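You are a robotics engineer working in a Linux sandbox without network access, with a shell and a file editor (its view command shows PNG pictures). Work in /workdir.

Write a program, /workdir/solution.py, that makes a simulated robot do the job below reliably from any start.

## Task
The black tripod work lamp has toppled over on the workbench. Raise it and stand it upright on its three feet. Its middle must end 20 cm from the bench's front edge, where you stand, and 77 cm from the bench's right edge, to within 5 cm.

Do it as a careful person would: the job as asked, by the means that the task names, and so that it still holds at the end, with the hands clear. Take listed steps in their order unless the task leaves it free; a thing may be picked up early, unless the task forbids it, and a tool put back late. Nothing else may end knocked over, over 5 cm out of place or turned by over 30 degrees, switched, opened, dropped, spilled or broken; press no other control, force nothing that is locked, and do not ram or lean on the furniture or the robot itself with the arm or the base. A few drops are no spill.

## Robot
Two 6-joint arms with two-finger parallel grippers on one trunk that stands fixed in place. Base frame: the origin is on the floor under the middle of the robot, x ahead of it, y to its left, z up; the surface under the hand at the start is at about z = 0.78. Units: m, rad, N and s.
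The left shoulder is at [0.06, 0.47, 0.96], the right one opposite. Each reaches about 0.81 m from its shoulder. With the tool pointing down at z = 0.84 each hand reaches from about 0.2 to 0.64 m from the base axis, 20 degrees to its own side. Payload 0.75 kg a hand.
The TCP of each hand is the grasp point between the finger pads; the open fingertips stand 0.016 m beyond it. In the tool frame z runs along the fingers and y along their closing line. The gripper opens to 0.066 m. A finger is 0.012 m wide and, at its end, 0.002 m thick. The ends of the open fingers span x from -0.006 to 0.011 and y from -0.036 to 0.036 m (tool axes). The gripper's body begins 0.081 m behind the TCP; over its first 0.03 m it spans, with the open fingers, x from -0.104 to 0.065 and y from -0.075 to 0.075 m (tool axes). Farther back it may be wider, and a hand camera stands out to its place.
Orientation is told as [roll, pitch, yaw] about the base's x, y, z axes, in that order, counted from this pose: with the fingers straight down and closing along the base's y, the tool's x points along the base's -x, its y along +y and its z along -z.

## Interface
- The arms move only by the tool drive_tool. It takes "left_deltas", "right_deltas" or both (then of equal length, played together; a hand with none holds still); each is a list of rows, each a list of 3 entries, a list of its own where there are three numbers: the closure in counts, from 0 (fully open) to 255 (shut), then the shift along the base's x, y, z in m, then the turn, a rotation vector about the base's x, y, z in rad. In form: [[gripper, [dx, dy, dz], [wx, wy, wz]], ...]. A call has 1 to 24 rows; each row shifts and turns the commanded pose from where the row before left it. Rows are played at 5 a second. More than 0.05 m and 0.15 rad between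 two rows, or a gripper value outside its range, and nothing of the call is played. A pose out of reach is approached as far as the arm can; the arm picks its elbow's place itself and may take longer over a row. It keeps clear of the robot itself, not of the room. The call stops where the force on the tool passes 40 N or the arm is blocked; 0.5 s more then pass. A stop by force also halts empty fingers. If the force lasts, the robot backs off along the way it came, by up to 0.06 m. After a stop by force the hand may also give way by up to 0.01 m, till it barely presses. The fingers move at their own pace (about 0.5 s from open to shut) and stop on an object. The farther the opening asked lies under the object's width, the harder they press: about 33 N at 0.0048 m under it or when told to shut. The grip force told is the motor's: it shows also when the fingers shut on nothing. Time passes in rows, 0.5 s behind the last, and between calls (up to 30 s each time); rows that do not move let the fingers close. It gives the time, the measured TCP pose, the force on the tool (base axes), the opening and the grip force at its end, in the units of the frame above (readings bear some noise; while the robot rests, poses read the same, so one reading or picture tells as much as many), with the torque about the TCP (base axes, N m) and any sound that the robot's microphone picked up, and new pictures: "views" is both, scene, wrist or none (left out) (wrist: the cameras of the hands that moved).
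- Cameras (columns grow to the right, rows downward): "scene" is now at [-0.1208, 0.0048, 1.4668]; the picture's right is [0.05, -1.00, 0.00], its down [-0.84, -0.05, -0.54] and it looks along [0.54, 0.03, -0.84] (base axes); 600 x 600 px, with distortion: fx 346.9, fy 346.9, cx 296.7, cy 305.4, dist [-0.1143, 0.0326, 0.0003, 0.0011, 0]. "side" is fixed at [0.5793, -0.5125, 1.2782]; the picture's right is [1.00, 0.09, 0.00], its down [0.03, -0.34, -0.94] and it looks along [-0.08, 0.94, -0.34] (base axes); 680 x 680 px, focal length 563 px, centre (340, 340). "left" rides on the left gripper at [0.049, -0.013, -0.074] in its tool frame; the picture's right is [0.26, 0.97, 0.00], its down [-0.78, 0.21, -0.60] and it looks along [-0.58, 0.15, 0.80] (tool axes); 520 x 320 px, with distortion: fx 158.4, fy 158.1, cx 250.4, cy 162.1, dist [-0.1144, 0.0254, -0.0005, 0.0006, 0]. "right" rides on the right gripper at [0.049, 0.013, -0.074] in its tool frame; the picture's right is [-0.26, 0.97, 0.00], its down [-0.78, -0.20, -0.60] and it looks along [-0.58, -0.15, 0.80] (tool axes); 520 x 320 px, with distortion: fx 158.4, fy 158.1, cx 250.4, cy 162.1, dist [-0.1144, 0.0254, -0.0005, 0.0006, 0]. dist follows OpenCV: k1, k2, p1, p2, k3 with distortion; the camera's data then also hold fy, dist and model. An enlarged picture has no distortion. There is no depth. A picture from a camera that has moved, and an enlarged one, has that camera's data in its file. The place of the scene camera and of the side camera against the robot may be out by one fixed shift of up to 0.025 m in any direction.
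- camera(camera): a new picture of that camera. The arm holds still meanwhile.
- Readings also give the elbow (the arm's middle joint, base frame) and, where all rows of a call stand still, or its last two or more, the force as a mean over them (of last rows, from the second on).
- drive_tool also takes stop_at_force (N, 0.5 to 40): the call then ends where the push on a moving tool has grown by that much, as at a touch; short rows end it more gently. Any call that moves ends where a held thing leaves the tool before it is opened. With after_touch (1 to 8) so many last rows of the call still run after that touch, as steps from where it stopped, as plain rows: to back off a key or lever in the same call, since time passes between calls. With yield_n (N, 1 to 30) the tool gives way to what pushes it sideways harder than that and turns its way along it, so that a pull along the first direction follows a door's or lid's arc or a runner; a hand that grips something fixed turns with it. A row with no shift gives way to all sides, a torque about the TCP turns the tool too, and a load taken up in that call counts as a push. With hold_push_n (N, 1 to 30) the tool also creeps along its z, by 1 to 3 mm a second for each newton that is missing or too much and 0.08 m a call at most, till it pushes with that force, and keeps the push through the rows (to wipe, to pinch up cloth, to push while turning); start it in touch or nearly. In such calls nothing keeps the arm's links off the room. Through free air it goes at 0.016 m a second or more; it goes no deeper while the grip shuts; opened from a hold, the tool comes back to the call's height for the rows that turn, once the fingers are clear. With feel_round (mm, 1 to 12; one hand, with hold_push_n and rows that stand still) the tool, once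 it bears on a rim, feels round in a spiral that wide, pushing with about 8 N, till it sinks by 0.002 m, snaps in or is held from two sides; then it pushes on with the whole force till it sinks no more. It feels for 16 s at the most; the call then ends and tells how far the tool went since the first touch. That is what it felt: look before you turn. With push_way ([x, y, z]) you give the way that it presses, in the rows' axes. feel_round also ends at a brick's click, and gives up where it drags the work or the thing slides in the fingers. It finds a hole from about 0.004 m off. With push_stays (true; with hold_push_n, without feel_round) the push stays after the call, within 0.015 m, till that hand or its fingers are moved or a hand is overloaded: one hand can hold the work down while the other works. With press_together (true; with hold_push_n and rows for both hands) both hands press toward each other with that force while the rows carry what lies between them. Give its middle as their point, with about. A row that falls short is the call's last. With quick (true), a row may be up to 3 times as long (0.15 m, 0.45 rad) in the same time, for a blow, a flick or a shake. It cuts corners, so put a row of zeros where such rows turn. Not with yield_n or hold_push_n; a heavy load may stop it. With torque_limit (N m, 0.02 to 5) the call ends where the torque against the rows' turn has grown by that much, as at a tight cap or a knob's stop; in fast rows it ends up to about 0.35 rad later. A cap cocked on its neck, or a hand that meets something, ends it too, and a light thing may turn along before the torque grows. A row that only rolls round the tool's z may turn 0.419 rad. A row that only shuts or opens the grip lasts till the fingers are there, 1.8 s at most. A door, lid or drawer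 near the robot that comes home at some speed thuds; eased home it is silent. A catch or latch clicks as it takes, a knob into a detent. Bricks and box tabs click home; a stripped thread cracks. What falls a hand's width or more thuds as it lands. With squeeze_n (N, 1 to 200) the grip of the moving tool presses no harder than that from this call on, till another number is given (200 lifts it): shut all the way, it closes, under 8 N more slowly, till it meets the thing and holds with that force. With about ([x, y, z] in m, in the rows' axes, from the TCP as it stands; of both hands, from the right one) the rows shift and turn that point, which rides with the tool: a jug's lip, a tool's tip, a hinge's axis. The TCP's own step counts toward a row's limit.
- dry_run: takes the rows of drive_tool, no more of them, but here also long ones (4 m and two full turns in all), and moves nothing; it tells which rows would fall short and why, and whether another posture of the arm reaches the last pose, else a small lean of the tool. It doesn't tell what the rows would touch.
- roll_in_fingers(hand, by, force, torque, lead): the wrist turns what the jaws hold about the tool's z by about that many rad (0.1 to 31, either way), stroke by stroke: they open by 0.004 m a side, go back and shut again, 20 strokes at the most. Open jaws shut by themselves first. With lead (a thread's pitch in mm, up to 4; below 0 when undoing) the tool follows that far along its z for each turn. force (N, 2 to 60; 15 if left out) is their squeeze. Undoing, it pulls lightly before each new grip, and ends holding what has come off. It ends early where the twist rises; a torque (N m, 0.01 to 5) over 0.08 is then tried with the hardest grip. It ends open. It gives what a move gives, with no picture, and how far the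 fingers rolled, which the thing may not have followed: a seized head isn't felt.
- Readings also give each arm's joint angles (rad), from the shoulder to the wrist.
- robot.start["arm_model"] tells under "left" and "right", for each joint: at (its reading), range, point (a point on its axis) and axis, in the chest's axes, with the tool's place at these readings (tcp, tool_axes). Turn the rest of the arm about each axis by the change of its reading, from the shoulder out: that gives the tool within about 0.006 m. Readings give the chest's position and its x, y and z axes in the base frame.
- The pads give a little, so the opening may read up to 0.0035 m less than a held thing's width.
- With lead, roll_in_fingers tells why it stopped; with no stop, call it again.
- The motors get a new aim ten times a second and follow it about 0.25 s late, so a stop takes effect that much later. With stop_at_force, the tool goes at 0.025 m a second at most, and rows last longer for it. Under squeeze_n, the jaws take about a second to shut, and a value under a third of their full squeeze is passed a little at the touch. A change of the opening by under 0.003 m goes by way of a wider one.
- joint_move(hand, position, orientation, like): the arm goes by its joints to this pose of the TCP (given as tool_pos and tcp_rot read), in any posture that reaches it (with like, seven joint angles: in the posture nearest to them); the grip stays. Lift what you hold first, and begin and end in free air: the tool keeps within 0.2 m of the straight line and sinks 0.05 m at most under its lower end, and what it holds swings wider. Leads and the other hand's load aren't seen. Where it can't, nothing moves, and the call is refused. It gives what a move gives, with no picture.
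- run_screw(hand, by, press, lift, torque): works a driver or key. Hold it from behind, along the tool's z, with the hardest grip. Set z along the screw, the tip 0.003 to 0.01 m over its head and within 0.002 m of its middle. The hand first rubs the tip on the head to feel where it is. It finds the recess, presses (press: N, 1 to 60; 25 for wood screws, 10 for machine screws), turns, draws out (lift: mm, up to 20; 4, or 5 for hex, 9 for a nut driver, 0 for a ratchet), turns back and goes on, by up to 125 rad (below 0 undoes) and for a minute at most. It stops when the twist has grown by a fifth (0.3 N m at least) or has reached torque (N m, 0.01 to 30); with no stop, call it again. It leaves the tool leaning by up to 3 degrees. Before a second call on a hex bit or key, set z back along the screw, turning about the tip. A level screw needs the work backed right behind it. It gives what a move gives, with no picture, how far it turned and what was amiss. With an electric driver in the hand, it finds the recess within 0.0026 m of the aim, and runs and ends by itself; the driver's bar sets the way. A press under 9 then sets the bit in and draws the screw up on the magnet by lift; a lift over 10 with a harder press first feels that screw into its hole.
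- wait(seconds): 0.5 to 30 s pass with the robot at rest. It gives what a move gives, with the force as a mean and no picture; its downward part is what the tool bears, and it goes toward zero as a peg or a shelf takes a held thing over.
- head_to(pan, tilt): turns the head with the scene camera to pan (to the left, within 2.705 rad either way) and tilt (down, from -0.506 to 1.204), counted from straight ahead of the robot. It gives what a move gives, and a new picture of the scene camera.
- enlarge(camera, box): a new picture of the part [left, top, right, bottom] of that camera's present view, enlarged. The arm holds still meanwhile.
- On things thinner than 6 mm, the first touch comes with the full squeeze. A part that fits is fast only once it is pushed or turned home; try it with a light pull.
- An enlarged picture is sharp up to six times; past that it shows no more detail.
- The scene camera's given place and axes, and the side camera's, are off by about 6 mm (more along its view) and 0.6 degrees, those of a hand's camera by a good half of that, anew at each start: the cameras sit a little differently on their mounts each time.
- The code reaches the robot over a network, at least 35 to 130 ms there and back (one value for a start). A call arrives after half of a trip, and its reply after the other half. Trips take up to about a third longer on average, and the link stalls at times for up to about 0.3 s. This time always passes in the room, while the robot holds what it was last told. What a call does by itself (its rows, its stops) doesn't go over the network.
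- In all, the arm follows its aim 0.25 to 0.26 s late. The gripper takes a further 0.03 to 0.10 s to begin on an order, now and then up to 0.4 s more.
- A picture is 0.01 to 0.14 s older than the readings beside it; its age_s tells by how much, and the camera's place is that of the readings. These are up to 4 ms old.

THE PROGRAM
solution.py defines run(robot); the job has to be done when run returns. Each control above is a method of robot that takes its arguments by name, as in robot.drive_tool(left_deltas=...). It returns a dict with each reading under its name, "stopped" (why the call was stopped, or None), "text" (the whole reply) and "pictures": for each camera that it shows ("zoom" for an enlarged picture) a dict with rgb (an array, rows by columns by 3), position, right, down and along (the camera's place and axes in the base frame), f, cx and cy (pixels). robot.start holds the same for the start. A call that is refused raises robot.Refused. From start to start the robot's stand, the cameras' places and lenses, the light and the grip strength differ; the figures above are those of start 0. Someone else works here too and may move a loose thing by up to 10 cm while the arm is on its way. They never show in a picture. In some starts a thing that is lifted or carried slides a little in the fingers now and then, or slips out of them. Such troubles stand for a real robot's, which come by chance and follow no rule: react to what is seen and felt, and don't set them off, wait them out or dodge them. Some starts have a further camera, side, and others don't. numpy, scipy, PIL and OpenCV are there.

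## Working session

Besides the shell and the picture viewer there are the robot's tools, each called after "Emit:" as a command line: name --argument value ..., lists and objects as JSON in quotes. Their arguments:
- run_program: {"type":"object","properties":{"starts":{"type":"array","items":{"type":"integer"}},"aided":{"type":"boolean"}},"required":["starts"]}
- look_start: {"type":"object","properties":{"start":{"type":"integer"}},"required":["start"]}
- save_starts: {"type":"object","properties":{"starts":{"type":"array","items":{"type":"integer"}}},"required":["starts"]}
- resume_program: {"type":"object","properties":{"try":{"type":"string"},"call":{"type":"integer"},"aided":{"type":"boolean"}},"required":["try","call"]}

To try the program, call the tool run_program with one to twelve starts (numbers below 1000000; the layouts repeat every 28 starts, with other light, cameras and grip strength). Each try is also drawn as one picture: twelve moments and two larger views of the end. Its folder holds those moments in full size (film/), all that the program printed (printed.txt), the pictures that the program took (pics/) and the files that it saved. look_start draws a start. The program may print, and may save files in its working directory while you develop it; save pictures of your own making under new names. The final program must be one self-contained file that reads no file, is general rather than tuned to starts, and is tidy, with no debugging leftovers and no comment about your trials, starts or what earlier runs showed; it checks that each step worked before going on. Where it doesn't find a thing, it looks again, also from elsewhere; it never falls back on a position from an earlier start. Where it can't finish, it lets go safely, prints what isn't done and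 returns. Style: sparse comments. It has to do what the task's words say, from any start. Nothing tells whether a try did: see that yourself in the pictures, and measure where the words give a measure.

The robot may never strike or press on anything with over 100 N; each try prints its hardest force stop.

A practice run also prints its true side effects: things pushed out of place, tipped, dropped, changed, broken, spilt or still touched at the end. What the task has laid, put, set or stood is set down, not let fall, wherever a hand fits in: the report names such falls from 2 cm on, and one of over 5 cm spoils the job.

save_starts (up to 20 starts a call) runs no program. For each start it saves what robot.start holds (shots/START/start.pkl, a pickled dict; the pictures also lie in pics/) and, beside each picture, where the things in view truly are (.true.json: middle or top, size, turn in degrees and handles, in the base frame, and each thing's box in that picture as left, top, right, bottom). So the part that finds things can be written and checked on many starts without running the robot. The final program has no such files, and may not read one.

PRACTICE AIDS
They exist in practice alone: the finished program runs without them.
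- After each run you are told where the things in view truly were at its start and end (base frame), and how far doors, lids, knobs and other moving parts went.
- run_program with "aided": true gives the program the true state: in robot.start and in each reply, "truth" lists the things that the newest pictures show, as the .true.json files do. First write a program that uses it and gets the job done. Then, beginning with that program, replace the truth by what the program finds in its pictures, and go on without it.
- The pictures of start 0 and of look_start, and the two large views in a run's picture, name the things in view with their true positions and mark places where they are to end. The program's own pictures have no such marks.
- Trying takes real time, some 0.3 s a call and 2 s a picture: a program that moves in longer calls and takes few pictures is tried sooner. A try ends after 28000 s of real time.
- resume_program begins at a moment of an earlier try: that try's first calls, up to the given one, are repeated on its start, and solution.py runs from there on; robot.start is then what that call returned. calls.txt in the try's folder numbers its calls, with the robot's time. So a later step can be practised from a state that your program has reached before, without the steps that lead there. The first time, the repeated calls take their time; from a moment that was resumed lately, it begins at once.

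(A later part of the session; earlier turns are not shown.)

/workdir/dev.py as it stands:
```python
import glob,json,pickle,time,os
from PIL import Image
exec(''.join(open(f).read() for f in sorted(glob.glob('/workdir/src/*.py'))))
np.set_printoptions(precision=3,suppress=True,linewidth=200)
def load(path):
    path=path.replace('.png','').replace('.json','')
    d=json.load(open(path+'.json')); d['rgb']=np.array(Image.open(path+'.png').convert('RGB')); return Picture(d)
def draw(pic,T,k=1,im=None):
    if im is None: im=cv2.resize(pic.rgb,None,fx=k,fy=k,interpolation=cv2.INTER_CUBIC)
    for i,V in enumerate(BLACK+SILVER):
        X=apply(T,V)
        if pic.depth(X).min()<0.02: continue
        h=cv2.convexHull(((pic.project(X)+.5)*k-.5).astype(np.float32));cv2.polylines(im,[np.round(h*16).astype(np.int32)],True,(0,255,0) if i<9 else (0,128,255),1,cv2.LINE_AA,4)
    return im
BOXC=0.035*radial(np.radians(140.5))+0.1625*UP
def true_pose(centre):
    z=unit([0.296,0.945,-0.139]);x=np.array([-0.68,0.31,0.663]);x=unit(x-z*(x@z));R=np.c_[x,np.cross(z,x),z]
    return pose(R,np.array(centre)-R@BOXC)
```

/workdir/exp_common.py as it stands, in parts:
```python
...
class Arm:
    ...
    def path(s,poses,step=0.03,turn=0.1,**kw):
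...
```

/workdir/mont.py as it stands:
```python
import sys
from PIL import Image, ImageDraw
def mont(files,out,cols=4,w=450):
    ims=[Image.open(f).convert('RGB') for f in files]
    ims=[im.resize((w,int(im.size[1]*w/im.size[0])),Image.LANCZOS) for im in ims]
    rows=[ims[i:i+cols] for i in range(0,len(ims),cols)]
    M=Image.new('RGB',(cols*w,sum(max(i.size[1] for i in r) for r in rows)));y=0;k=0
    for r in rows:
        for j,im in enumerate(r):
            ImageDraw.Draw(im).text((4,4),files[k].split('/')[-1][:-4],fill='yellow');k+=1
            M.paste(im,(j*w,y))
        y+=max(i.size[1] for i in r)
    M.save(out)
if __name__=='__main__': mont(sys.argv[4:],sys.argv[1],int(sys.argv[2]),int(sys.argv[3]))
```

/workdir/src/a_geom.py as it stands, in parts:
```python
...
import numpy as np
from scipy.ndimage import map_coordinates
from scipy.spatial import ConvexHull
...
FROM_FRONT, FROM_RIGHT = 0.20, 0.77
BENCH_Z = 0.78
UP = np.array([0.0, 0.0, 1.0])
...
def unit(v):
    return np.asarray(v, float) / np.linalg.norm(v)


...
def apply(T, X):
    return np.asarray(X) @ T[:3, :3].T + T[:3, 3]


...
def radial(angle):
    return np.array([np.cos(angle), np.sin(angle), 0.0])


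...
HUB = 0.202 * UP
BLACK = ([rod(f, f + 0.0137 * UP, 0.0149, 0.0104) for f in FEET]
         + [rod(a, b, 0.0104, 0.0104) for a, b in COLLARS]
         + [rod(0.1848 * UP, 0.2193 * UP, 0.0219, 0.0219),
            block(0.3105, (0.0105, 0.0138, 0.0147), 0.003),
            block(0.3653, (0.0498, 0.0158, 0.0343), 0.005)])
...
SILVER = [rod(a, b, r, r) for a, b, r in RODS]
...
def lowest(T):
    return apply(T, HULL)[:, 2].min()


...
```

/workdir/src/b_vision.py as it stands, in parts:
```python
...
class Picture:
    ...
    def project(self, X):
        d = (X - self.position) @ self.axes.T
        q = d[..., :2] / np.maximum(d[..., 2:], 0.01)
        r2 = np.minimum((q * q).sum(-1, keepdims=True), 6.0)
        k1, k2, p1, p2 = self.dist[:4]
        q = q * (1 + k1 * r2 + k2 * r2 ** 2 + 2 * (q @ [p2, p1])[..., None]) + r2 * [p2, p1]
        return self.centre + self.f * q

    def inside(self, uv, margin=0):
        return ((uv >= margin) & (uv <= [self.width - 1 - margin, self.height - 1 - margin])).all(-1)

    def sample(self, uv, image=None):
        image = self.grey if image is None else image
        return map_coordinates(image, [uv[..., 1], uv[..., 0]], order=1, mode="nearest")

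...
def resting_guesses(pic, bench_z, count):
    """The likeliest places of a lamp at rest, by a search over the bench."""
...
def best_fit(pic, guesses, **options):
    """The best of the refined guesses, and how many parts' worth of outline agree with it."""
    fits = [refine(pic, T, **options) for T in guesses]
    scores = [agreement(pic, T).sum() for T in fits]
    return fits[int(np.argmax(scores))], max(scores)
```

Emit:
run_program --starts '[0]' --aided true

```text
start 0: the program ran to its end; ended at 78 s after 53 calls; force stops 1, the hardest at 40 N; side effects: none; picture: runs/006_start0/film.png
truly, at the start (base frame, m): tripod work lamp middle [0.575, 0.244, 0.856], turned 1.0 degrees; bench front edge top [0.38, 0.25, 0.78], turned -90.0 degrees; box of nitrile gloves middle [0.38, -0.23, 0.813], turned -90.0 degrees; brown cordless drill middle [0.636, -0.136, 0.916], turned 25.0 degrees; yellow direction slider middle [0.659, -0.126, 0.951], slid to 0.0 (shut -0.005, open 0.005); drill trigger middle [0.673, -0.12, 0.934], slid to -0.0 (shut 0.0, open 0.008); drill clutch ring middle [0.702, -0.106, 0.978], turned to 60.0 degrees (shut 0.0, open 120.0); work lamp head middle [0.602, 0.446, 0.83], turned to -0.0 degrees (shut 0.0, open 50.0)
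truly, at the end (base frame, m): tripod work lamp middle [0.461, 0.154, 0.943], turned -114.0 degrees; bench front edge top [0.38, 0.25, 0.78], turned -90.0 degrees; yellow lamp switch middle [0.44, 0.242, 1.152], turned to -12.0 degrees (shut -12.0, open 12.0); work lamp head middle [0.439, 0.213, 1.128], turned to 50.0 degrees (shut 0.0, open 50.0); box of nitrile gloves middle [0.38, -0.23, 0.813], turned -90.0 degrees
truly, parts that move: yellow direction slider slides from -5 (shut) to 5 (open) mm: 0 at the start, 0 to 0 on the way, 0 at the end; drill trigger slides from 0 (shut) to 8 (open) mm: -0 at the start, -0 to -0 on the way, -0 at the end; drill clutch ring turns from 0 (shut) to 120 (open) degrees: 60 at the start, 60 to 60 on the way, 60 at the end; work lamp head turns from 0 (shut) to 50 (open) degrees: -0 at the start, -0 to 50 on the way, 50 at the end; worn bristle barrel turns from 0 (shut) to 360 (open) degrees: -0 at the start, -0 to -0 on the way, -0 at the end; white height cam turns from 0 (shut) to 180 (open) degrees: 0 at the start, 0 to 0 on the way, 0 at the end; east vacuum wheel turns from 0 (shut) to 360 (open) degrees: 0 at the start, 0 to 0 on the way, 0 at the end; drill chuck turns from 0 (shut) to 360 (open) degrees: 0 at the start, 0 to 0 on the way, 0 at the end
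 None, None, 0.3)]
t 57.5 left [0.44  0.17  0.989] err [-0.2 -0.4 11.6] [ 0.3 -1.2 -0.2] F [-5.1 -0.2 17.7] M [ 0.25  0.76 -0.11] w 0.0395 33.0 q [ 1.09  0.57  1.74 -1.63  1.57  2.32] 
  held [0.8 0.1 0.8 0.  0.  0.2 0.4 0.2 0. ] slip mm [4.894 6.366 4.301] deg [-2.437  3.19   0.893] low 0.001 lean 0.7 [([0.462, 0.153, 0.942], 0, -115.0, None), ([0.437, 0.178, 1.145], None, None, 0.3)]
t 59.9 left [0.441 0.17  0.988] err [ 0.4  0.  11.9] [ 0.  -0.7 -0.1] F [-9.5  6.1 25.6] M [ 0.42  0.89 -0.07] w 0.0395 33.0 q [ 1.09  0.57  1.74 -1.64  1.58  2.33] 
  held [0.8 0.1 0.7 0.  0.1 0.2 0.4 0.3 0.1] slip mm [4.394 6.69  3.422] deg [-2.532  3.668  1.129] low 0.001 lean 0.6 [([0.462, 0.153, 0.942], 0, -115.0, None), ([0.438, 0.178, 1.145], None, None, 0.3)]
t 62.6 left [0.441 0.17  0.988] err [-0.3 -0.2 11.9] [-0.1 -1.2  0.1] F [-3.5  3.9  0.4] M [ 0.02  0.   -0.47] w 0.0399 32.9 q [ 1.09  0.58  1.74 -1.66  1.59  2.34] stopped in row 3 (left hand): the force on the tool passed its limit at 40 N (the readings are from after the stop); the commanded pose is now the measured one
  held [ 0.8  0.2 -0.1  0.   0.2  0.2  0.   0.1 -0. ] slip mm [2.544 4.91  6.752] deg [-1.028  6.577  1.403] low -0.0 lean 2.0 [([0.462, 0.153, 0.943], 0, -115.0, None), ([0.438, 0.177, 1.145], None, None, 0.3)]
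t 65.5 left [0.441 0.17  0.988] err [ 0.   0.1 -0.4] [0.  0.2 0. ] F [-1.5  0.7 -0.4] M [ 0.08 -0.25  0.15] w 0.066 0.1 q [ 1.09  0.58  1.74 -1.65  1.59  2.34] 
  held [0.9 0.1 0.7 0.  0.  0.2 0.7 0.3 0.1] slip mm [3.975 6.427 3.697] deg [-2.42   4.529  1.595] low 0.001 lean 0.6 [([0.462, 0.153, 0.943], 0, -115.0, None), ([0.438, 0.177, 1.145], None, None, 0.3)]
t 68.8 left [0.352 0.13  0.986] err [1.6 2.7 5.3] [-0.4 -0.1 -0.1] F [-3.3 14.9  4.1] M [-0.06  0.13 -0.31] w 0.066 0.1 q [ 1.31  0.6   1.72 -1.5   1.75  2.34] 
[([0.462, 0.153, 0.943], 0, -115.0, None), ([0.438, 0.177, 1.145], None, None, 0.3)]
t 70.8 left [0.353 0.119 1.167] err [  0.9 -10.6 -18.3] [2.2 0.7 0.1] F [ 0.   0.1 -7.2] M [-0.03  0.07  0.19] w 0.066 0.1 q [ 1.32  0.35  1.46 -1.61  1.77  1.78] 
t 76.2 left [0.43  0.447 1.178] err [ 129.7 -152.9  -71.7] [ 46.9 -14.   29.4] F [ 0.1  0.5 -8.7] M [ 0.02 -0.31 -0.19] w 0.066 0.1 q [ 0.44  0.18  1.16 -0.87  2.04  0.67] 
t 78.3 left [0.373 0.56  1.209] err [ 73.2 -39.7 -40.8] [20.   7.4 19.5] F [ -0.7   0.2 -10.3] M [ 0.16 -0.3  -0.07] w 0.066 0.2 q [-0.08  0.09  0.99 -0.41  2.19  0.04] 
[([0.461, 0.154, 0.943], 0, -114.0, None), ([0.439, 0.213, 1.128], None, None, 50.0)]
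```

```bash
cd /workdir; cut -c1-215 runs/006_start0/printed.txt | sed -n '3,60p'
```

```text
scene [1.  0.8 0.9 0.4 0.5 1.  1.  0.4 0.6] [0.566 0.304 0.849] 0.7739989524761212
t 14.2 left [0.524 0.35  1.044] err [-2.   4.5 -2. ] [ 1.1  1.3 -0.1] F [-16.8   4.1  -6.2] M [ 0.15  0.3  -0.05] w 0.0661 0.1 q [0.2  0.27 1.29 0.14 1.37 1.46] 
t 15.7 left [0.545 0.331 0.985] err [ 4.2 -0.9  5.6] [-0.5 -0.8  0.9] F [4.5 0.  8.2] M [ 0.12  0.33 -0.04] w 0.0661 0.1 q [0.22 0.34 1.39 0.16 1.16 1.47] 
wrist [0.  0.  0.  0.  0.  0.7 1.  0.9 1. ] moved [-9.657 -9.82  -6.038] [ 1.527 -0.352 -0.292] [([0.575, 0.244, 0.856], 98, 1.0, None), ([0.602, 0.446, 0.83], None, None, -0.0)]
  tcp in lamp [0.11  0.087 0.219]
t 17.8 left [0.544 0.306 0.906] err [-1.   0.  -0.7] [-0.1 -0.3 -0.5] F [ 3.6 -0.5  6.4] M [ 0.03  0.29 -0.03] w 0.0661 0.1 q [0.28 0.44 1.51 0.14 0.95 1.48] 
wrist [0.  0.  0.  0.  0.  0.4 1.  0.4 0.9] moved [-0.656 -3.038  1.815] [-0.329 -0.581 -0.482] [([0.575, 0.244, 0.856], 98, 1.0, None), ([0.602, 0.446, 0.83], None, None, -0.0)]
  tcp in lamp [0.049 0.031 0.207]
t 19.1 left [0.552 0.295 0.845] err [-4.6  2.1 -5.3] [ 0.7  1.1 -0.1] F [-16.2   5.7   2.3] M [ 0.17  0.28 -0.12] w 0.0661 0.1 q [0.3  0.56 1.5  0.14 0.84 1.48] 
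wrist [0.  0.  0.  0.  0.  0.  1.  0.4 0.8] moved [-0.719 -2.071  1.204] [-0.327 -0.659 -0.288] [([0.575, 0.244, 0.856], 98, 1.0, None), ([0.602, 0.446, 0.83], None, None, -0.0)]
  tcp in lamp [-0.    -0.008  0.207]
t 20.1 left [0.557 0.291 0.846] err [ 1.4 -0.3 -5.3] [0.  0.2 0.4] F [0.8 0.4 0.5] M [ 0.14  0.23 -0.03] w 0.0661 0.1 q [0.3  0.56 1.5  0.15 0.8  1.48] 
wrist [ 0.   0.   0.   0.   0.  -0.1  0.9  0.4  0.9] moved [ 0.122 -0.012 -0.355] [ 0.208  0.108 -0.026] [([0.575, 0.244, 0.856], 98, 1.0, None), ([0.602, 0.446, 0.83], None, None, -0.0)]
  tcp in lamp [-0.004 -0.003  0.205]
t 21.8 left [0.557 0.291 0.846] err [-0.2 -0.1 -0.3] [ 0.1 -0.  -0.2] F [1.3 1.2 1.4] M [-0.27 -0.04 -0.06] w 0.0395 33.1 q [0.3  0.56 1.5  0.15 0.8  1.48] 
[([0.577, 0.243, 0.856], 98, 1.0, None), ([0.604, 0.445, 0.83], None, None, -0.0)]
scene [1.  0.8 0.9 0.4 0.5 1.  0.4 0.  0.6] [0.568 0.304 0.849] 0.7739820102270318
off [ 0.013  0.014 -0.003]
t 23.4 left [0.55  0.293 0.864] err [ -6.9   2.  -31.6] [1.1 3.3 0.1] F [ -0.7   1.2 -17.8] M [-0.07 -0.29  0.03] w 0.0395 32.6 q [0.31 0.55 1.46 0.13 0.93 1.5 ] 
  held [1.  1.  1.  0.2 0.5 1.  0.4 0.  0.6] slip mm [ 0.61  -0.109  0.24 ] deg [-0.945  1.664 -1.311] low 0.01 lean 97.8 [([0.57, 0.245, 0.872], 98, 0.0, None), ([0.596, 0.447, 0.847], None, None, 0.0)]
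t 26.0 left [0.558 0.289 0.894] err [ 1.7 -1.5 -1.4] [ 0.1  0.3 -0.4] F [  3.6  -0.6 -15.6] M [ 0.05  0.13 -0.06] w 0.0395 32.7 q [0.31 0.51 1.43 0.14 0.94 1.5 ] 
  held [0.8 1.  1.  0.2 0.4 1.  0.3 0.  0.5] slip mm [ 0.72  -0.402  0.484] deg [-0.859  1.658 -1.239] low 0.049 lean 97.8 [([0.578, 0.241, 0.904], 98, 1.0, None), ([0.608, 0.442, 0.877], None, None, 0.1)]
t 28.0 left [0.559 0.288 0.898] err [ 2.6 -2.3  3.3] [-0.  -0.3 -0.4] F [ 18.   -6.6 -12.5] M [ 0.24  0.23 -0.09] w 0.0395 33.2 q [0.31 0.5  1.43 0.14 0.94 1.5 ] 
  held [0.8 1.  1.  0.2 0.4 1.  0.2 0.  0.5] slip mm [ 0.375 -0.316  0.318] deg [-0.871  1.688 -1.294] low 0.055 lean 97.9 [([0.579, 0.241, 0.909], 98, 2.0, None), ([0.609, 0.442, 0.881], None, None, 0.1)]
t 31.7 left [0.569 0.292 0.972] err [ 3.6 -0.5 -3.9] [-0.6  0.9 -1.5] F [  1.    0.7 -16.7] M [-0.16 -0.25 -0.11] w 0.0395 32.8 q [ 0.44  0.46  1.27 -0.3   1.14  1.57] 
  held [1.  1.  1.  0.3 0.9 1.  0.  0.  0.2] slip mm [1.771 0.57  1.596] deg [-1.133  1.973 -0.666] low 0.045 lean 75.0 [([0.579, 0.241, 0.962], 75, -59.0, None), ([0.638, 0.431, 1.015], None, None, 0.1)]
t 35.5 left [0.559 0.257 1.035] err [ 6.2 -6.2  6. ] [-0.4 -0.3 -2.1] F [ 22.1 -16.6  -5.1] M [-0.22 -0.11 -0.25] w 0.0395 32.8 q [ 0.64  0.42  1.26 -0.76  1.23  1.67] 
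  held [0.8 0.8 1.  0.3 0.5 0.9 0.1 0.  0.5] slip mm [3.325 1.679 1.901] deg [-1.27   2.093 -0.319] low 0.05 lean 50.2 [([0.565, 0.213, 1.007], 51, -93.0, None), ([0.626, 0.361, 1.136], None, None, 0.2)]
t 39.2 left [0.511 0.218 1.049] err [-0.3  0.5  2.8] [ 0.1  0.3 -1.9] F [ 16.6 -18.1  -8.5] M [-0.24  0.11 -0.24] w 0.0395 33.6 q [ 0.87  0.37  1.5  -1.22  1.29  1.9 ] 
  held [0.8 0.8 0.9 1.  0.8 0.9 0.  0.1 0.6] slip mm [4.347 3.379 4.512] deg [-1.795  2.314 -0.083] low 0.037 lean 26.4 [([0.521, 0.187, 1.007], 26, -107.0, None), ([0.557, 0.275, 1.189], None, None, 0.3)]
t 43.0 left [0.443 0.179 1.05 ] err [-2.1  6.1 25.3] [-2.2 -1.2 -1.1] F [ 2.4 -1.5 -0.6] M [-0.14  0.3  -0.17] w 0.0395 33.4 q [ 1.08  0.4   1.74 -1.61  1.52  2.19] 
  held [0.9 0.7 0.8 0.  0.2 0.1 0.  0.3 0.3] slip mm [5.312 5.485 4.48 ] deg [-2.048  2.116  0.5  ] low 0.055 lean 2.9 [([0.463, 0.159, 1.004], 3, -116.0, None), ([0.442, 0.195, 1.205], None, None, 0.3)]
t 45.2 left [0.443 0.175 1.022] err [-1.4  2.5 -2.2] [ 1.4 -0.2 -0.3] F [-7.3 16.  -3.4] M [ 0.04  0.1  -0.41] w 0.0395 32.9 q [ 1.08  0.48  1.74 -1.61  1.54  2.2 ] 
  held [ 0.8  0.2  0.8  0.   0.   0.2  0.   0.2 -0.1] slip mm [5.809 4.581 6.03 ] deg [-1.899  2.888  0.753] low 0.027 lean 2.8 [([0.464, 0.159, 0.975], 2, -115.0, None), ([0.446, 0.182, 1.178], None, None, 0.3)]
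t 47.7 left [0.443 0.173 1.013] err [-0.2 -2.3  2.6] [-0.8 -0.3  0.1] F [ 0.8  2.6 -1.1] M [ 0.    0.11 -0.38] w 0.0395 33.0 q [ 1.08  0.5   1.73 -1.61  1.54  2.23] 
  held [ 0.8  0.2  0.8  0.   0.1 -0.   0.   0.1 -0. ] slip mm [4.493 2.952 7.517] deg [-1.656  3.99   1.388] low 0.016 lean 3.6 [([0.464, 0.156, 0.966], 1, -115.0, None), ([0.444, 0.181, 1.169], None, None, 0.3)]
t 50.1 left [0.443 0.172 1.002] err [ 0.3 -0.7  1.4] [-0.2 -0.1  0. ] F [ 2.8 -2.  -1.2] M [-0.02  0.12 -0.38] w 0.0395 33.3 q [ 1.08  0.52  1.73 -1.61  1.54  2.26] 
  held [ 0.8  0.2  0.7  0.   0.  -0.1 -0.   0.1  0. ] slip mm [-4.87   5.288  4.576] deg [-0.794  5.506  0.689] low 0.014 lean 4.8 [([0.464, 0.155, 0.955], 1, -115.0, None), ([0.444, 0.181, 1.158], None, None, 0.3)]
t 52.6 left [0.443 0.172 0.991] err [-0.5  0.1  0.8] [-0.3 -0.2  0.1] F [ 2.1 -1.9  0.8] M [-0.1   0.18 -0.25] w 0.0395 33.0 q [ 1.09  0.55  1.74 -1.61  1.55  2.29] 
  held [0.9 0.  0.7 0.  0.  0.1 0.3 0.4 0.1] slip mm [5.296 6.254 4.098] deg [-2.178  2.077  0.529] low 0.001 lean 1.3 [([0.464, 0.155, 0.944], 1, -115.0, None), ([0.442, 0.182, 1.147], None, None, 0.3)]
t 55.1 left [0.441 0.17  0.989] err [-2.2 -2.1  9.9] [ 0.6 -0.8 -0.2] F [-3.4 -2.6  8.1] M [0.11 0.4  0.26] w 0.0395 33.4 q [ 1.09  0.56  1.74 -1.62  1.56  2.3 ] 
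  held [ 0.8  0.   0.8  0.   0.  -0.  -0.2  0.2  0. ] slip mm [-3.459  5.53   5.048] deg [-1.102  5.015  0.749] low 0.003 lean 3.3 [([0.462, 0.153, 0.943], 0, -115.0, None), ([0.438, 0.178, 1.145], None, None, 0.3)]
t 57.5 left [0.44  0.17  0.989] err [-0.2 -0.4 11.6] [ 0.3 -1.2 -0.2] F [-5.1 -0.2 17.7] M [ 0.25  0.76 -0.11] w 0.0395 33.0 q [ 1.09  0.57  1.74 -1.63  1.57  2.32] 
  held [0.8 0.1 0.8 0.  0.  0.2 0.4 0.2 0. ] slip mm [4.894 6.366 4.301] deg [-2.437  3.19   0.893] low 0.001 lean 0.7 [([0.462, 0.153, 0.942], 0, -115.0, None), ([0.437, 0.178, 1.145], None, None, 0.3)]
t 59.9 left [0.441 0.17  0.988] err [ 0.4  0.  11.9] [ 0.  -0.7 -0.1] F [-9.5  6.1 25.6] M [ 0.42  0.89 -0.07] w 0.0395 33.0 q [ 1.09  0.57  1.74 -1.64  1.58  2.33] 
  held [0.8 0.1 0.7 0.  0.1 0.2 0.4 0.3 0.1] slip mm [4.394 6.69  3.422] deg [-2.532  3.668  1.129] low 0.001 lean 0.6 [([0.462, 0.153, 0.942], 0, -115.0, None), ([0.438, 0.178, 1.145], None, None, 0.3)]
t 62.6 left [0.441 0.17  0.988] err [-0.3 -0.2 11.9] [-0.1 -1.2  0.1] F [-3.5  3.9  0.4] M [ 0.02  0.   -0.47] w 0.0399 32.9 q [ 1.09  0.58  1.74 -1.66  1.59  2.34] stopped in row 3 (left hand): the force on the too
  held [ 0.8  0.2 -0.1  0.   0.2  0.2  0.   0.1 -0. ] slip mm [2.544 4.91  6.752] deg [-1.028  6.577  1.403] low -0.0 lean 2.0 [([0.462, 0.153, 0.943], 0, -115.0, None), ([0.438, 0.177, 1.145], None, None, 0.3)]
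t 65.5 left [0.441 0.17  0.988] err [ 0.   0.1 -0.4] [0.  0.2 0. ] F [-1.5  0.7 -0.4] M [ 0.08 -0.25  0.15] w 0.066 0.1 q [ 1.09  0.58  1.74 -1.65  1.59  2.34] 
  held [0.9 0.1 0.7 0.  0.  0.2 0.7 0.3 0.1] slip mm [3.975 6.427 3.697] deg [-2.42   4.529  1.595] low 0.001 lean 0.6 [([0.462, 0.153, 0.943], 0, -115.0, None), ([0.438, 0.177, 1.145], None, None, 0.3)]
t 68.8 left [0.352 0.13  0.986] err [1.6 2.7 5.3] [-0.4 -0.1 -0.1] F [-3.3 14.9  4.1] M [-0.06  0.13 -0.31] w 0.066 0.1 q [ 1.31  0.6   1.72 -1.5   1.75  2.34] 
[([0.462, 0.153, 0.943], 0, -115.0, None), ([0.438, 0.177, 1.145], None, None, 0.3)]
t 70.8 left [0.353 0.119 1.167] err [  0.9 -10.6 -18.3] [2.2 0.7 0.1] F [ 0.   0.1 -7.2] M [-0.03  0.07  0.19] w 0.066 0.1 q [ 1.32  0.35  1.46 -1.61  1.77  1.78] 
t 76.2 left [0.43  0.447 1.178] err [ 129.7 -152.9  -71.7] [ 46.9 -14.   29.4] F [ 0.1  0.5 -8.7] M [ 0.02 -0.31 -0.19] w 0.066 0.1 q [ 0.44  0.18  1.16 -0.87  2.04  0.67] 
t 78.3 left [0.373 0.56  1.209] err [ 73.2 -39.7 -40.8] [20.   7.4 19.5] F [ -0.7   0.2 -10.3] M [ 0.16 -0.3  -0.07] w 0.066 0.2 q [-0.08  0.09  0.99 -0.41  2.19  0.04] 
[([0.461, 0.154, 0.943], 0, -114.0, None), ([0.439, 0.213, 1.128], None, None, 50.0)]
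```

```bash
cd /workdir; ls runs/006_start0/pics | grep png | tr '\n' ' '; P=runs/006_start0/pics; python3 mont.py v/a.png 3 560 $(ls $P/*zoom.png | sed -n '1p;2p;10p;12p') $(ls $P/*scene.png | sed -n '11p') $(ls $P/*side.png | sed -n '3p')  $(ls $P/*left.png | sed -n '2p;5p;14p')
```

```text
000_left.png 000_right.png 000_scene.png 000_side.png 004_scene.png 005_zoom.png 006_zoom.png 007_zoom.png 010_left.png 011_left.png 012_left.png 013_left.png 015_left.png 015_scene.png 016_zoom.png 017_side.png 018_left.png 018_scene.png 019_zoom.png 020_left.png 020_scene.png 021_zoom.png 022_left.png 022_scene.png 023_zoom.png 024_left.png 024_scene.png 025_zoom.png 026_left.png 026_scene.png 027_zoom.png 028_left.png 028_scene.png 029_zoom.png 030_left.png 030_scene.png 031_zoom.png 032_left.png 032_scene.png 033_zoom.png 034_side.png 035_left.png 035_scene.png 036_zoom.png 037_left.png 037_scene.png 038_zoom.png 039_left.png 039_scene.png 040_zoom.png 041_left.png 041_scene.png 042_zoom.png 043_left.png 043_scene.png 044_zoom.png 045_left.png 045_scene.png 046_zoom.png 047_left.png 047_scene.png 048_zoom.png 049_side.png 050_left.png 050_scene.png 051_zoom.png 052_left.png 052_scene.png 053_left.png 053_scene.png 054_left.png 054_scene.png 055_left.png 055_scene.png 056_side.png 
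```

View /workdir/v/a.png

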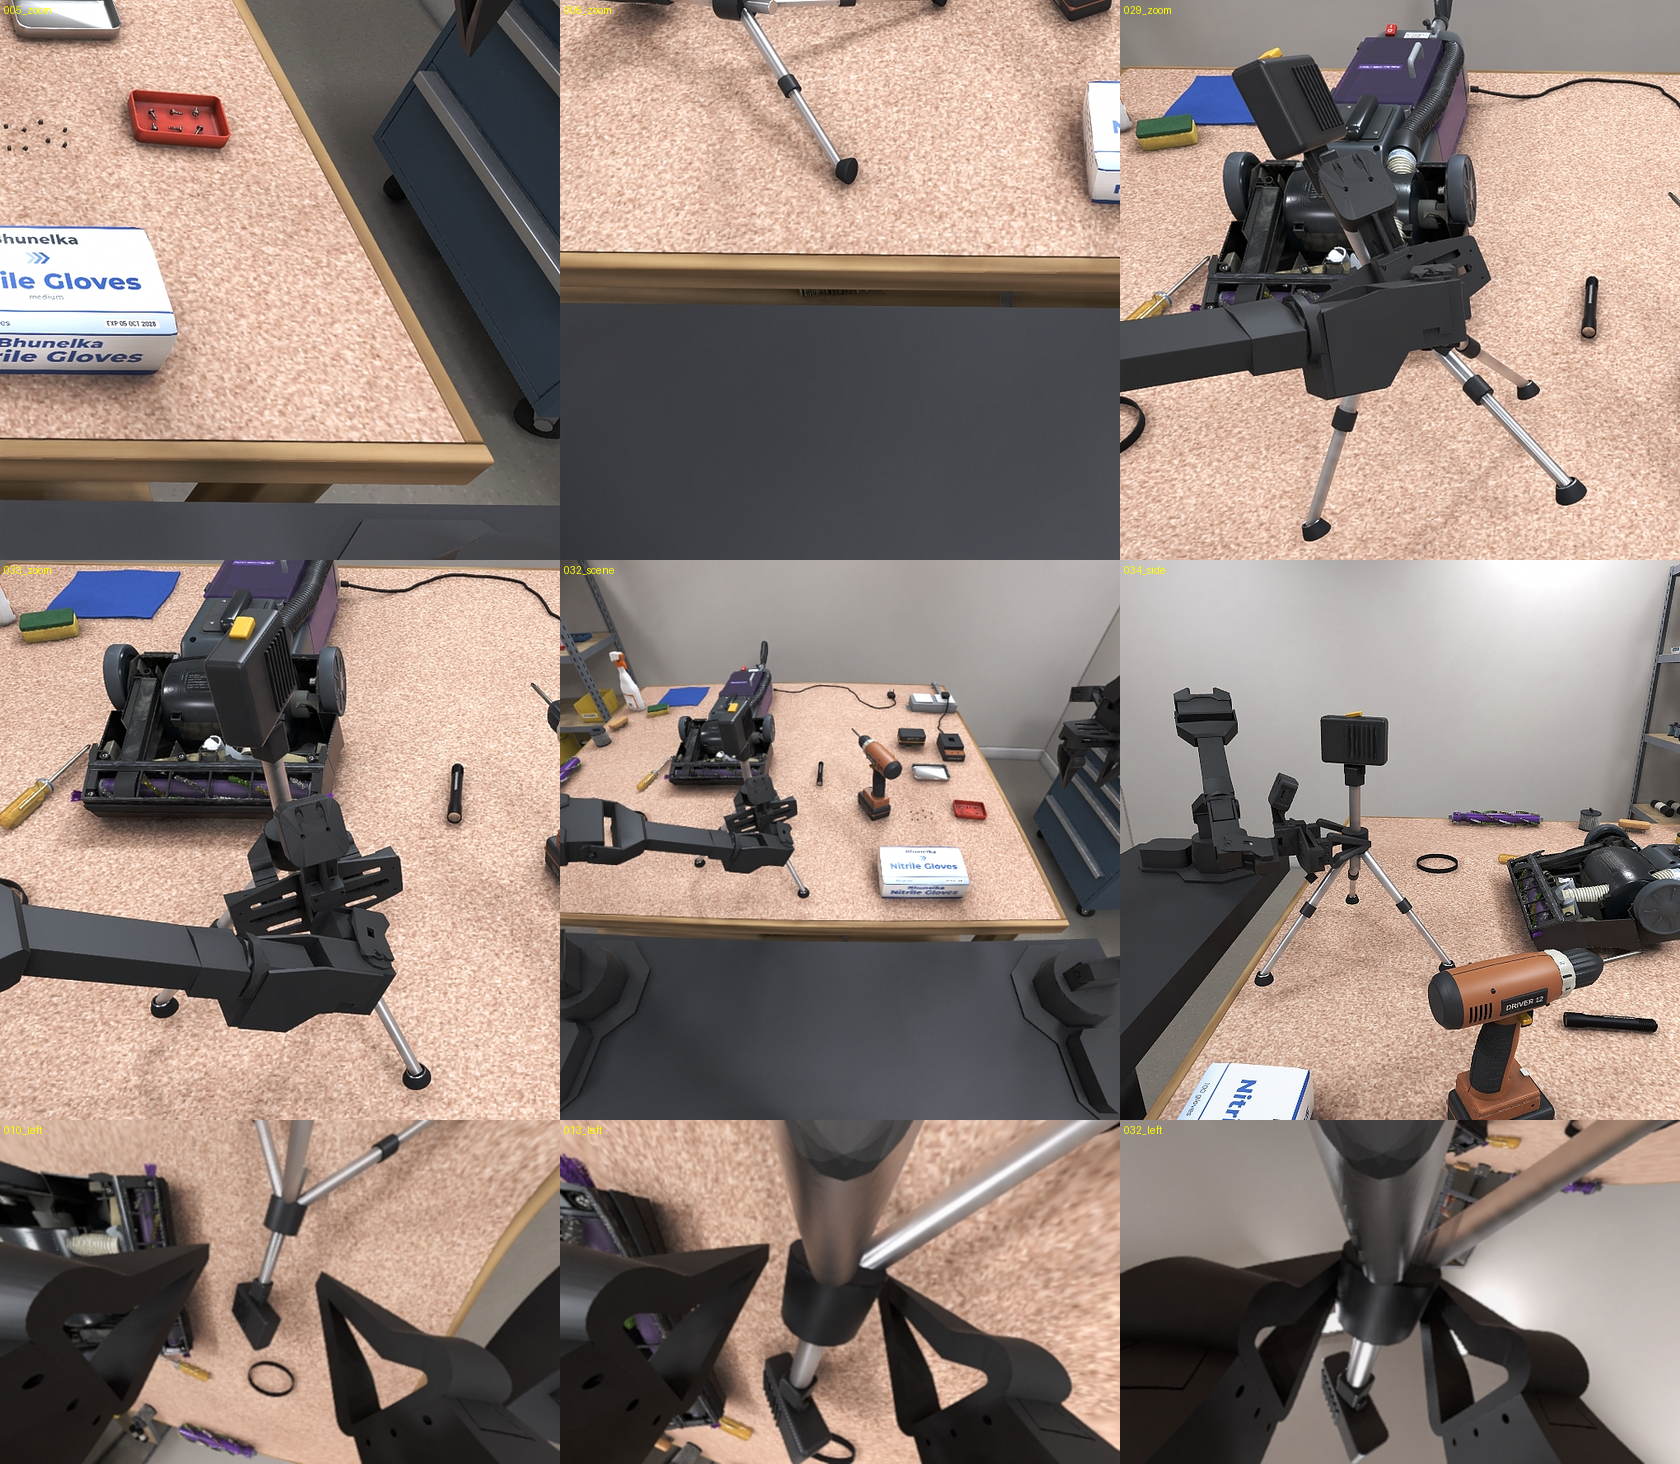

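```bash
cd /workdir; cat > src/c_bench.py <<'E'
# ---------------------------------------------------------------- seeing the bench

def plane_grid(xs, ys, z):
    return np.stack(np.meshgrid(xs, ys, z, indexing="ij"), -1)


def top_mask(pic, lamp):
    """Pixels with the colour of the bench top under the resting lamp, and the lamp's own pixels."""
    log = np.log(cv2.GaussianBlur(pic.rgb.astype(np.float32), (0, 0), 1.0) + 4)
    colour = np.dstack([log[..., 1], log[..., 0] - log[..., 1], log[..., 2] - log[..., 1]])
    x, y, _ = apply(lamp, HUB)
    span = np.arange(-0.12, 0.121, 0.01)
    uv = pic.project(plane_grid(x + span, y + span, lowest(lamp)).reshape(-1, 3))
    u, v = uv[pic.inside(uv)].round().astype(int).T
    bright, red, blue = np.moveaxis(colour - np.median(colour[v, u], axis=0), 2, 0)
    mask = ((bright > -0.8) & (red > -0.13) & (red < 0.17) & (np.abs(blue) < 0.11)).astype(np.uint8)
    own = np.zeros_like(mask)
    for V in BLACK + SILVER:
        cv2.fillConvexPoly(own, cv2.convexHull(pic.project(apply(lamp, V)).round().astype(np.int32)), 1)
    return cv2.medianBlur(mask | cv2.dilate(own, np.ones((7, 7))), 3)


def find_edge(pic, mask, z, inward, depths, along):
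    """The straight border of the top on the side opposite to `inward`, as (normal, offset), or None."""
    across = np.cross(UP, inward)
    X = depths[None, :, None] * inward + along[:, None, None] * across + z * UP
    uv = pic.project(X)
    seen = pic.inside(uv, 2)
    top = (pic.sample(uv, mask.astype(np.float32)) > 0.5) & seen
    solid = cv2.erode(top.astype(np.uint8), np.ones((1, 21)), anchor=(0, 0), borderValue=0)
    first, rows = solid.argmax(1), np.arange(len(along))
    ok = (first > 5) & seen[rows, np.maximum(first - 5, 0)]
    s, d = along[ok], depths[first[ok]]
    if len(s) == 0:
        return None
    members = np.zeros(len(s), bool)
    for slope in np.arange(-0.3, 0.3, 0.005):
        near = np.abs((d - slope * s)[:, None] - (d - slope * s)) < 0.004
        members = max(members, near[near.sum(1).argmax()], key=np.sum)
    if members.sum() * abs(along[1] - along[0]) < 0.2:
        return None
    slope, offset = np.polyfit(s[members], d[members], 1)
    return unit(inward - slope * across)[:2], offset / np.hypot(1, slope) - RIM


class Bench:
    """Height, edges, the lamp's place and the room that other things may take up."""
    CELL = 0.01

    def __init__(self, z, front, right):
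        self.z, self.front = z, front
        self.goal = np.linalg.solve([front[0], right[0]], [front[1] + FROM_FRONT, right[1] + FROM_RIGHT])
        self.corner = np.array([0.1, -0.6, z])
        self.distance = None

    def from_front(self, X):
        return X[..., :2] @ self.front[0] - self.front[1]

    def survey(self, pic, lamp):
        """A thing may be wherever the top is hidden behind a point and is covered near its foot."""
        X = self.corner + self.CELL * plane_grid(np.arange(100), np.arange(155), np.arange(40))
        uv = pic.project(X)
        hidden = (pic.sample(uv, top_mask(pic, lamp).astype(np.float32)) < 0.5) & pic.inside(uv)
        covered = hidden[..., 0] & (self.from_front(X[:, :, 0]) > 2.5 * RIM)
        near = cv2.dilate(covered.astype(np.uint8), np.ones((5, 5))) > 0
        taken = hidden & near[..., None] & (X[..., 2] < self.z + TALLEST)
        taken[..., 0] = covered
        self.distance = distance_transform_edt(~taken) * self.CELL

    def clearance(self, X):
        cells = np.moveaxis((X - self.corner) / self.CELL, -1, 0)
        return map_coordinates(self.distance, cells, order=1, mode="nearest")


E
sed -i 's/^from scipy.ndimage import map_coordinates/from scipy.ndimage import distance_transform_edt, map_coordinates/; s/^BENCH_Z = 0.78/BENCH_Z, RIM, TALLEST = 0.78, 0.012, 0.25/' src/a_geom.py
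cat > t3.py <<'E'
from dev import *
out=[];ims=[];cache={}
if os.path.exists('fits.pkl'): cache=pickle.load(open('fits.pkl','rb'))
for s in range(40):
    pic=load(f'shots/{s}/pics/000_scene'); c=np.array(json.load(open(f'shots/{s}/pics/000_scene.true.json'))['things'][0]['centre'])
    if s not in cache: cache[s]=best_fit(pic,resting_guesses(pic,0.78,8))[0]
    T=cache[s];m=top_mask(pic,T);z=lowest(T)
    f=find_edge(pic,m,z,radial(0),np.arange(0.05,0.6,0.002),np.arange(-0.5,0.7,0.01))
    r=find_edge(pic,m,z,radial(np.pi/2),np.arange(-0.95,-0.25,0.002),np.arange(-1.1,-0.25,0.01))
    if f is None or r is None: print(s,f,r); continue
    B=Bench(z,f,r);B.survey(pic,T)
    e=(B.goal-apply(T,BOXC)[:2])-np.array([0.44-0.575,0.17-0.244]);out.append(e)
    print(s,(e*1000).round(0),np.degrees(np.arctan2(f[0][1],f[0][0])).round(1),np.degrees(np.arctan2(r[0][1],r[0][0])).round(1),end=' | ')
    if s in(3,6,9,13,21,34):
        im=pic.rgb.copy();im[m==0]=im[m==0]//2+np.array([0,0,120],np.uint8);Image.fromarray(im[:450]).save(f'v/k{s:02d}.png')
pickle.dump(cache,open('fits.pkl','wb'))
print(np.mean(out,0)*1000,np.std(out,0)*1000)
E
python3 t3.py; python3 mont.py v/a.png 3 520 v/k*.png
```

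```text
0 (array([ 1.   , -0.012]), np.float64(0.2537460620413768)) None
1 [-1. -3.] -0.1 87.6 | 2 [5. 7.] -0.0 90.1 | 3 [ 5. -1.] 0.6 90.8 | 4 (array([ 1.   , -0.004]), np.float64(0.1785114038343283)) None
5 [ 6. 20.] 0.2 86.4 | 6 [3. 2.] 0.1 90.1 | 7 [-3.  2.] -0.6 89.3 | 8 (array([ 1.   , -0.016]), np.float64(0.23318420248392835)) None
9 (array([1.   , 0.008]), np.float64(0.26508698628262467)) None
10 [-0. 25.] 0.4 87.9 | 11 [4. 2.] -0.2 89.8 | 12 [ 5. -9.] 0.6 90.5 | 13 [-2. -2.] 0.2 90.3 | 14 [4. 6.] -0.3 89.2 | 15 [5. 9.] -0.1 90.1 | 16 [-4.  2.] -0.3 87.1 | 17 (array([1.   , 0.001]), np.float64(0.2306510235487547)) None
18 (array([1.   , 0.003]), np.float64(0.2561342591779781)) None
19 [-2.  3.] -0.1 88.0 | 20 [ 3. -5.] -0.1 87.3 | 21 [-0.  8.] 0.2 90.2 | 22 (array([1.   , 0.004]), np.float64(0.251794513669661)) None
23 [4. 3.] -0.2 87.2 | 24 (array([ 1.   , -0.007]), np.float64(0.25456839455036123)) None
25 [ 4. -3.] 0.1 88.3 | 26 [ 2. -7.] -0.5 88.7 | 27 [5. 8.] -0.1 88.4 | 28 [ 5. -4.] -0.0 88.2 | 29 [2. 6.] 0.0 90.7 | 30 [4. 3.] -0.3 88.8 | 31 [4. 6.] -0.2 89.9 | 32 [-1. 12.] -0.3 90.3 | 33 (array([1.   , 0.001]), np.float64(0.2324895740829071)) None
34 [ 3. -2.] 0.2 87.8 | 35 [-1. -4.] 0.1 88.3 | 36 [ 6. -5.] 0.3 88.5 | 37 [ 5. 11.] -0.4 89.7 | 38 (array([ 1., -0.]), np.float64(0.1806180883835264)) None
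39 [ 5. 12.] -0.5 89.0 | [2.408 3.419] [2.933 7.548]
```

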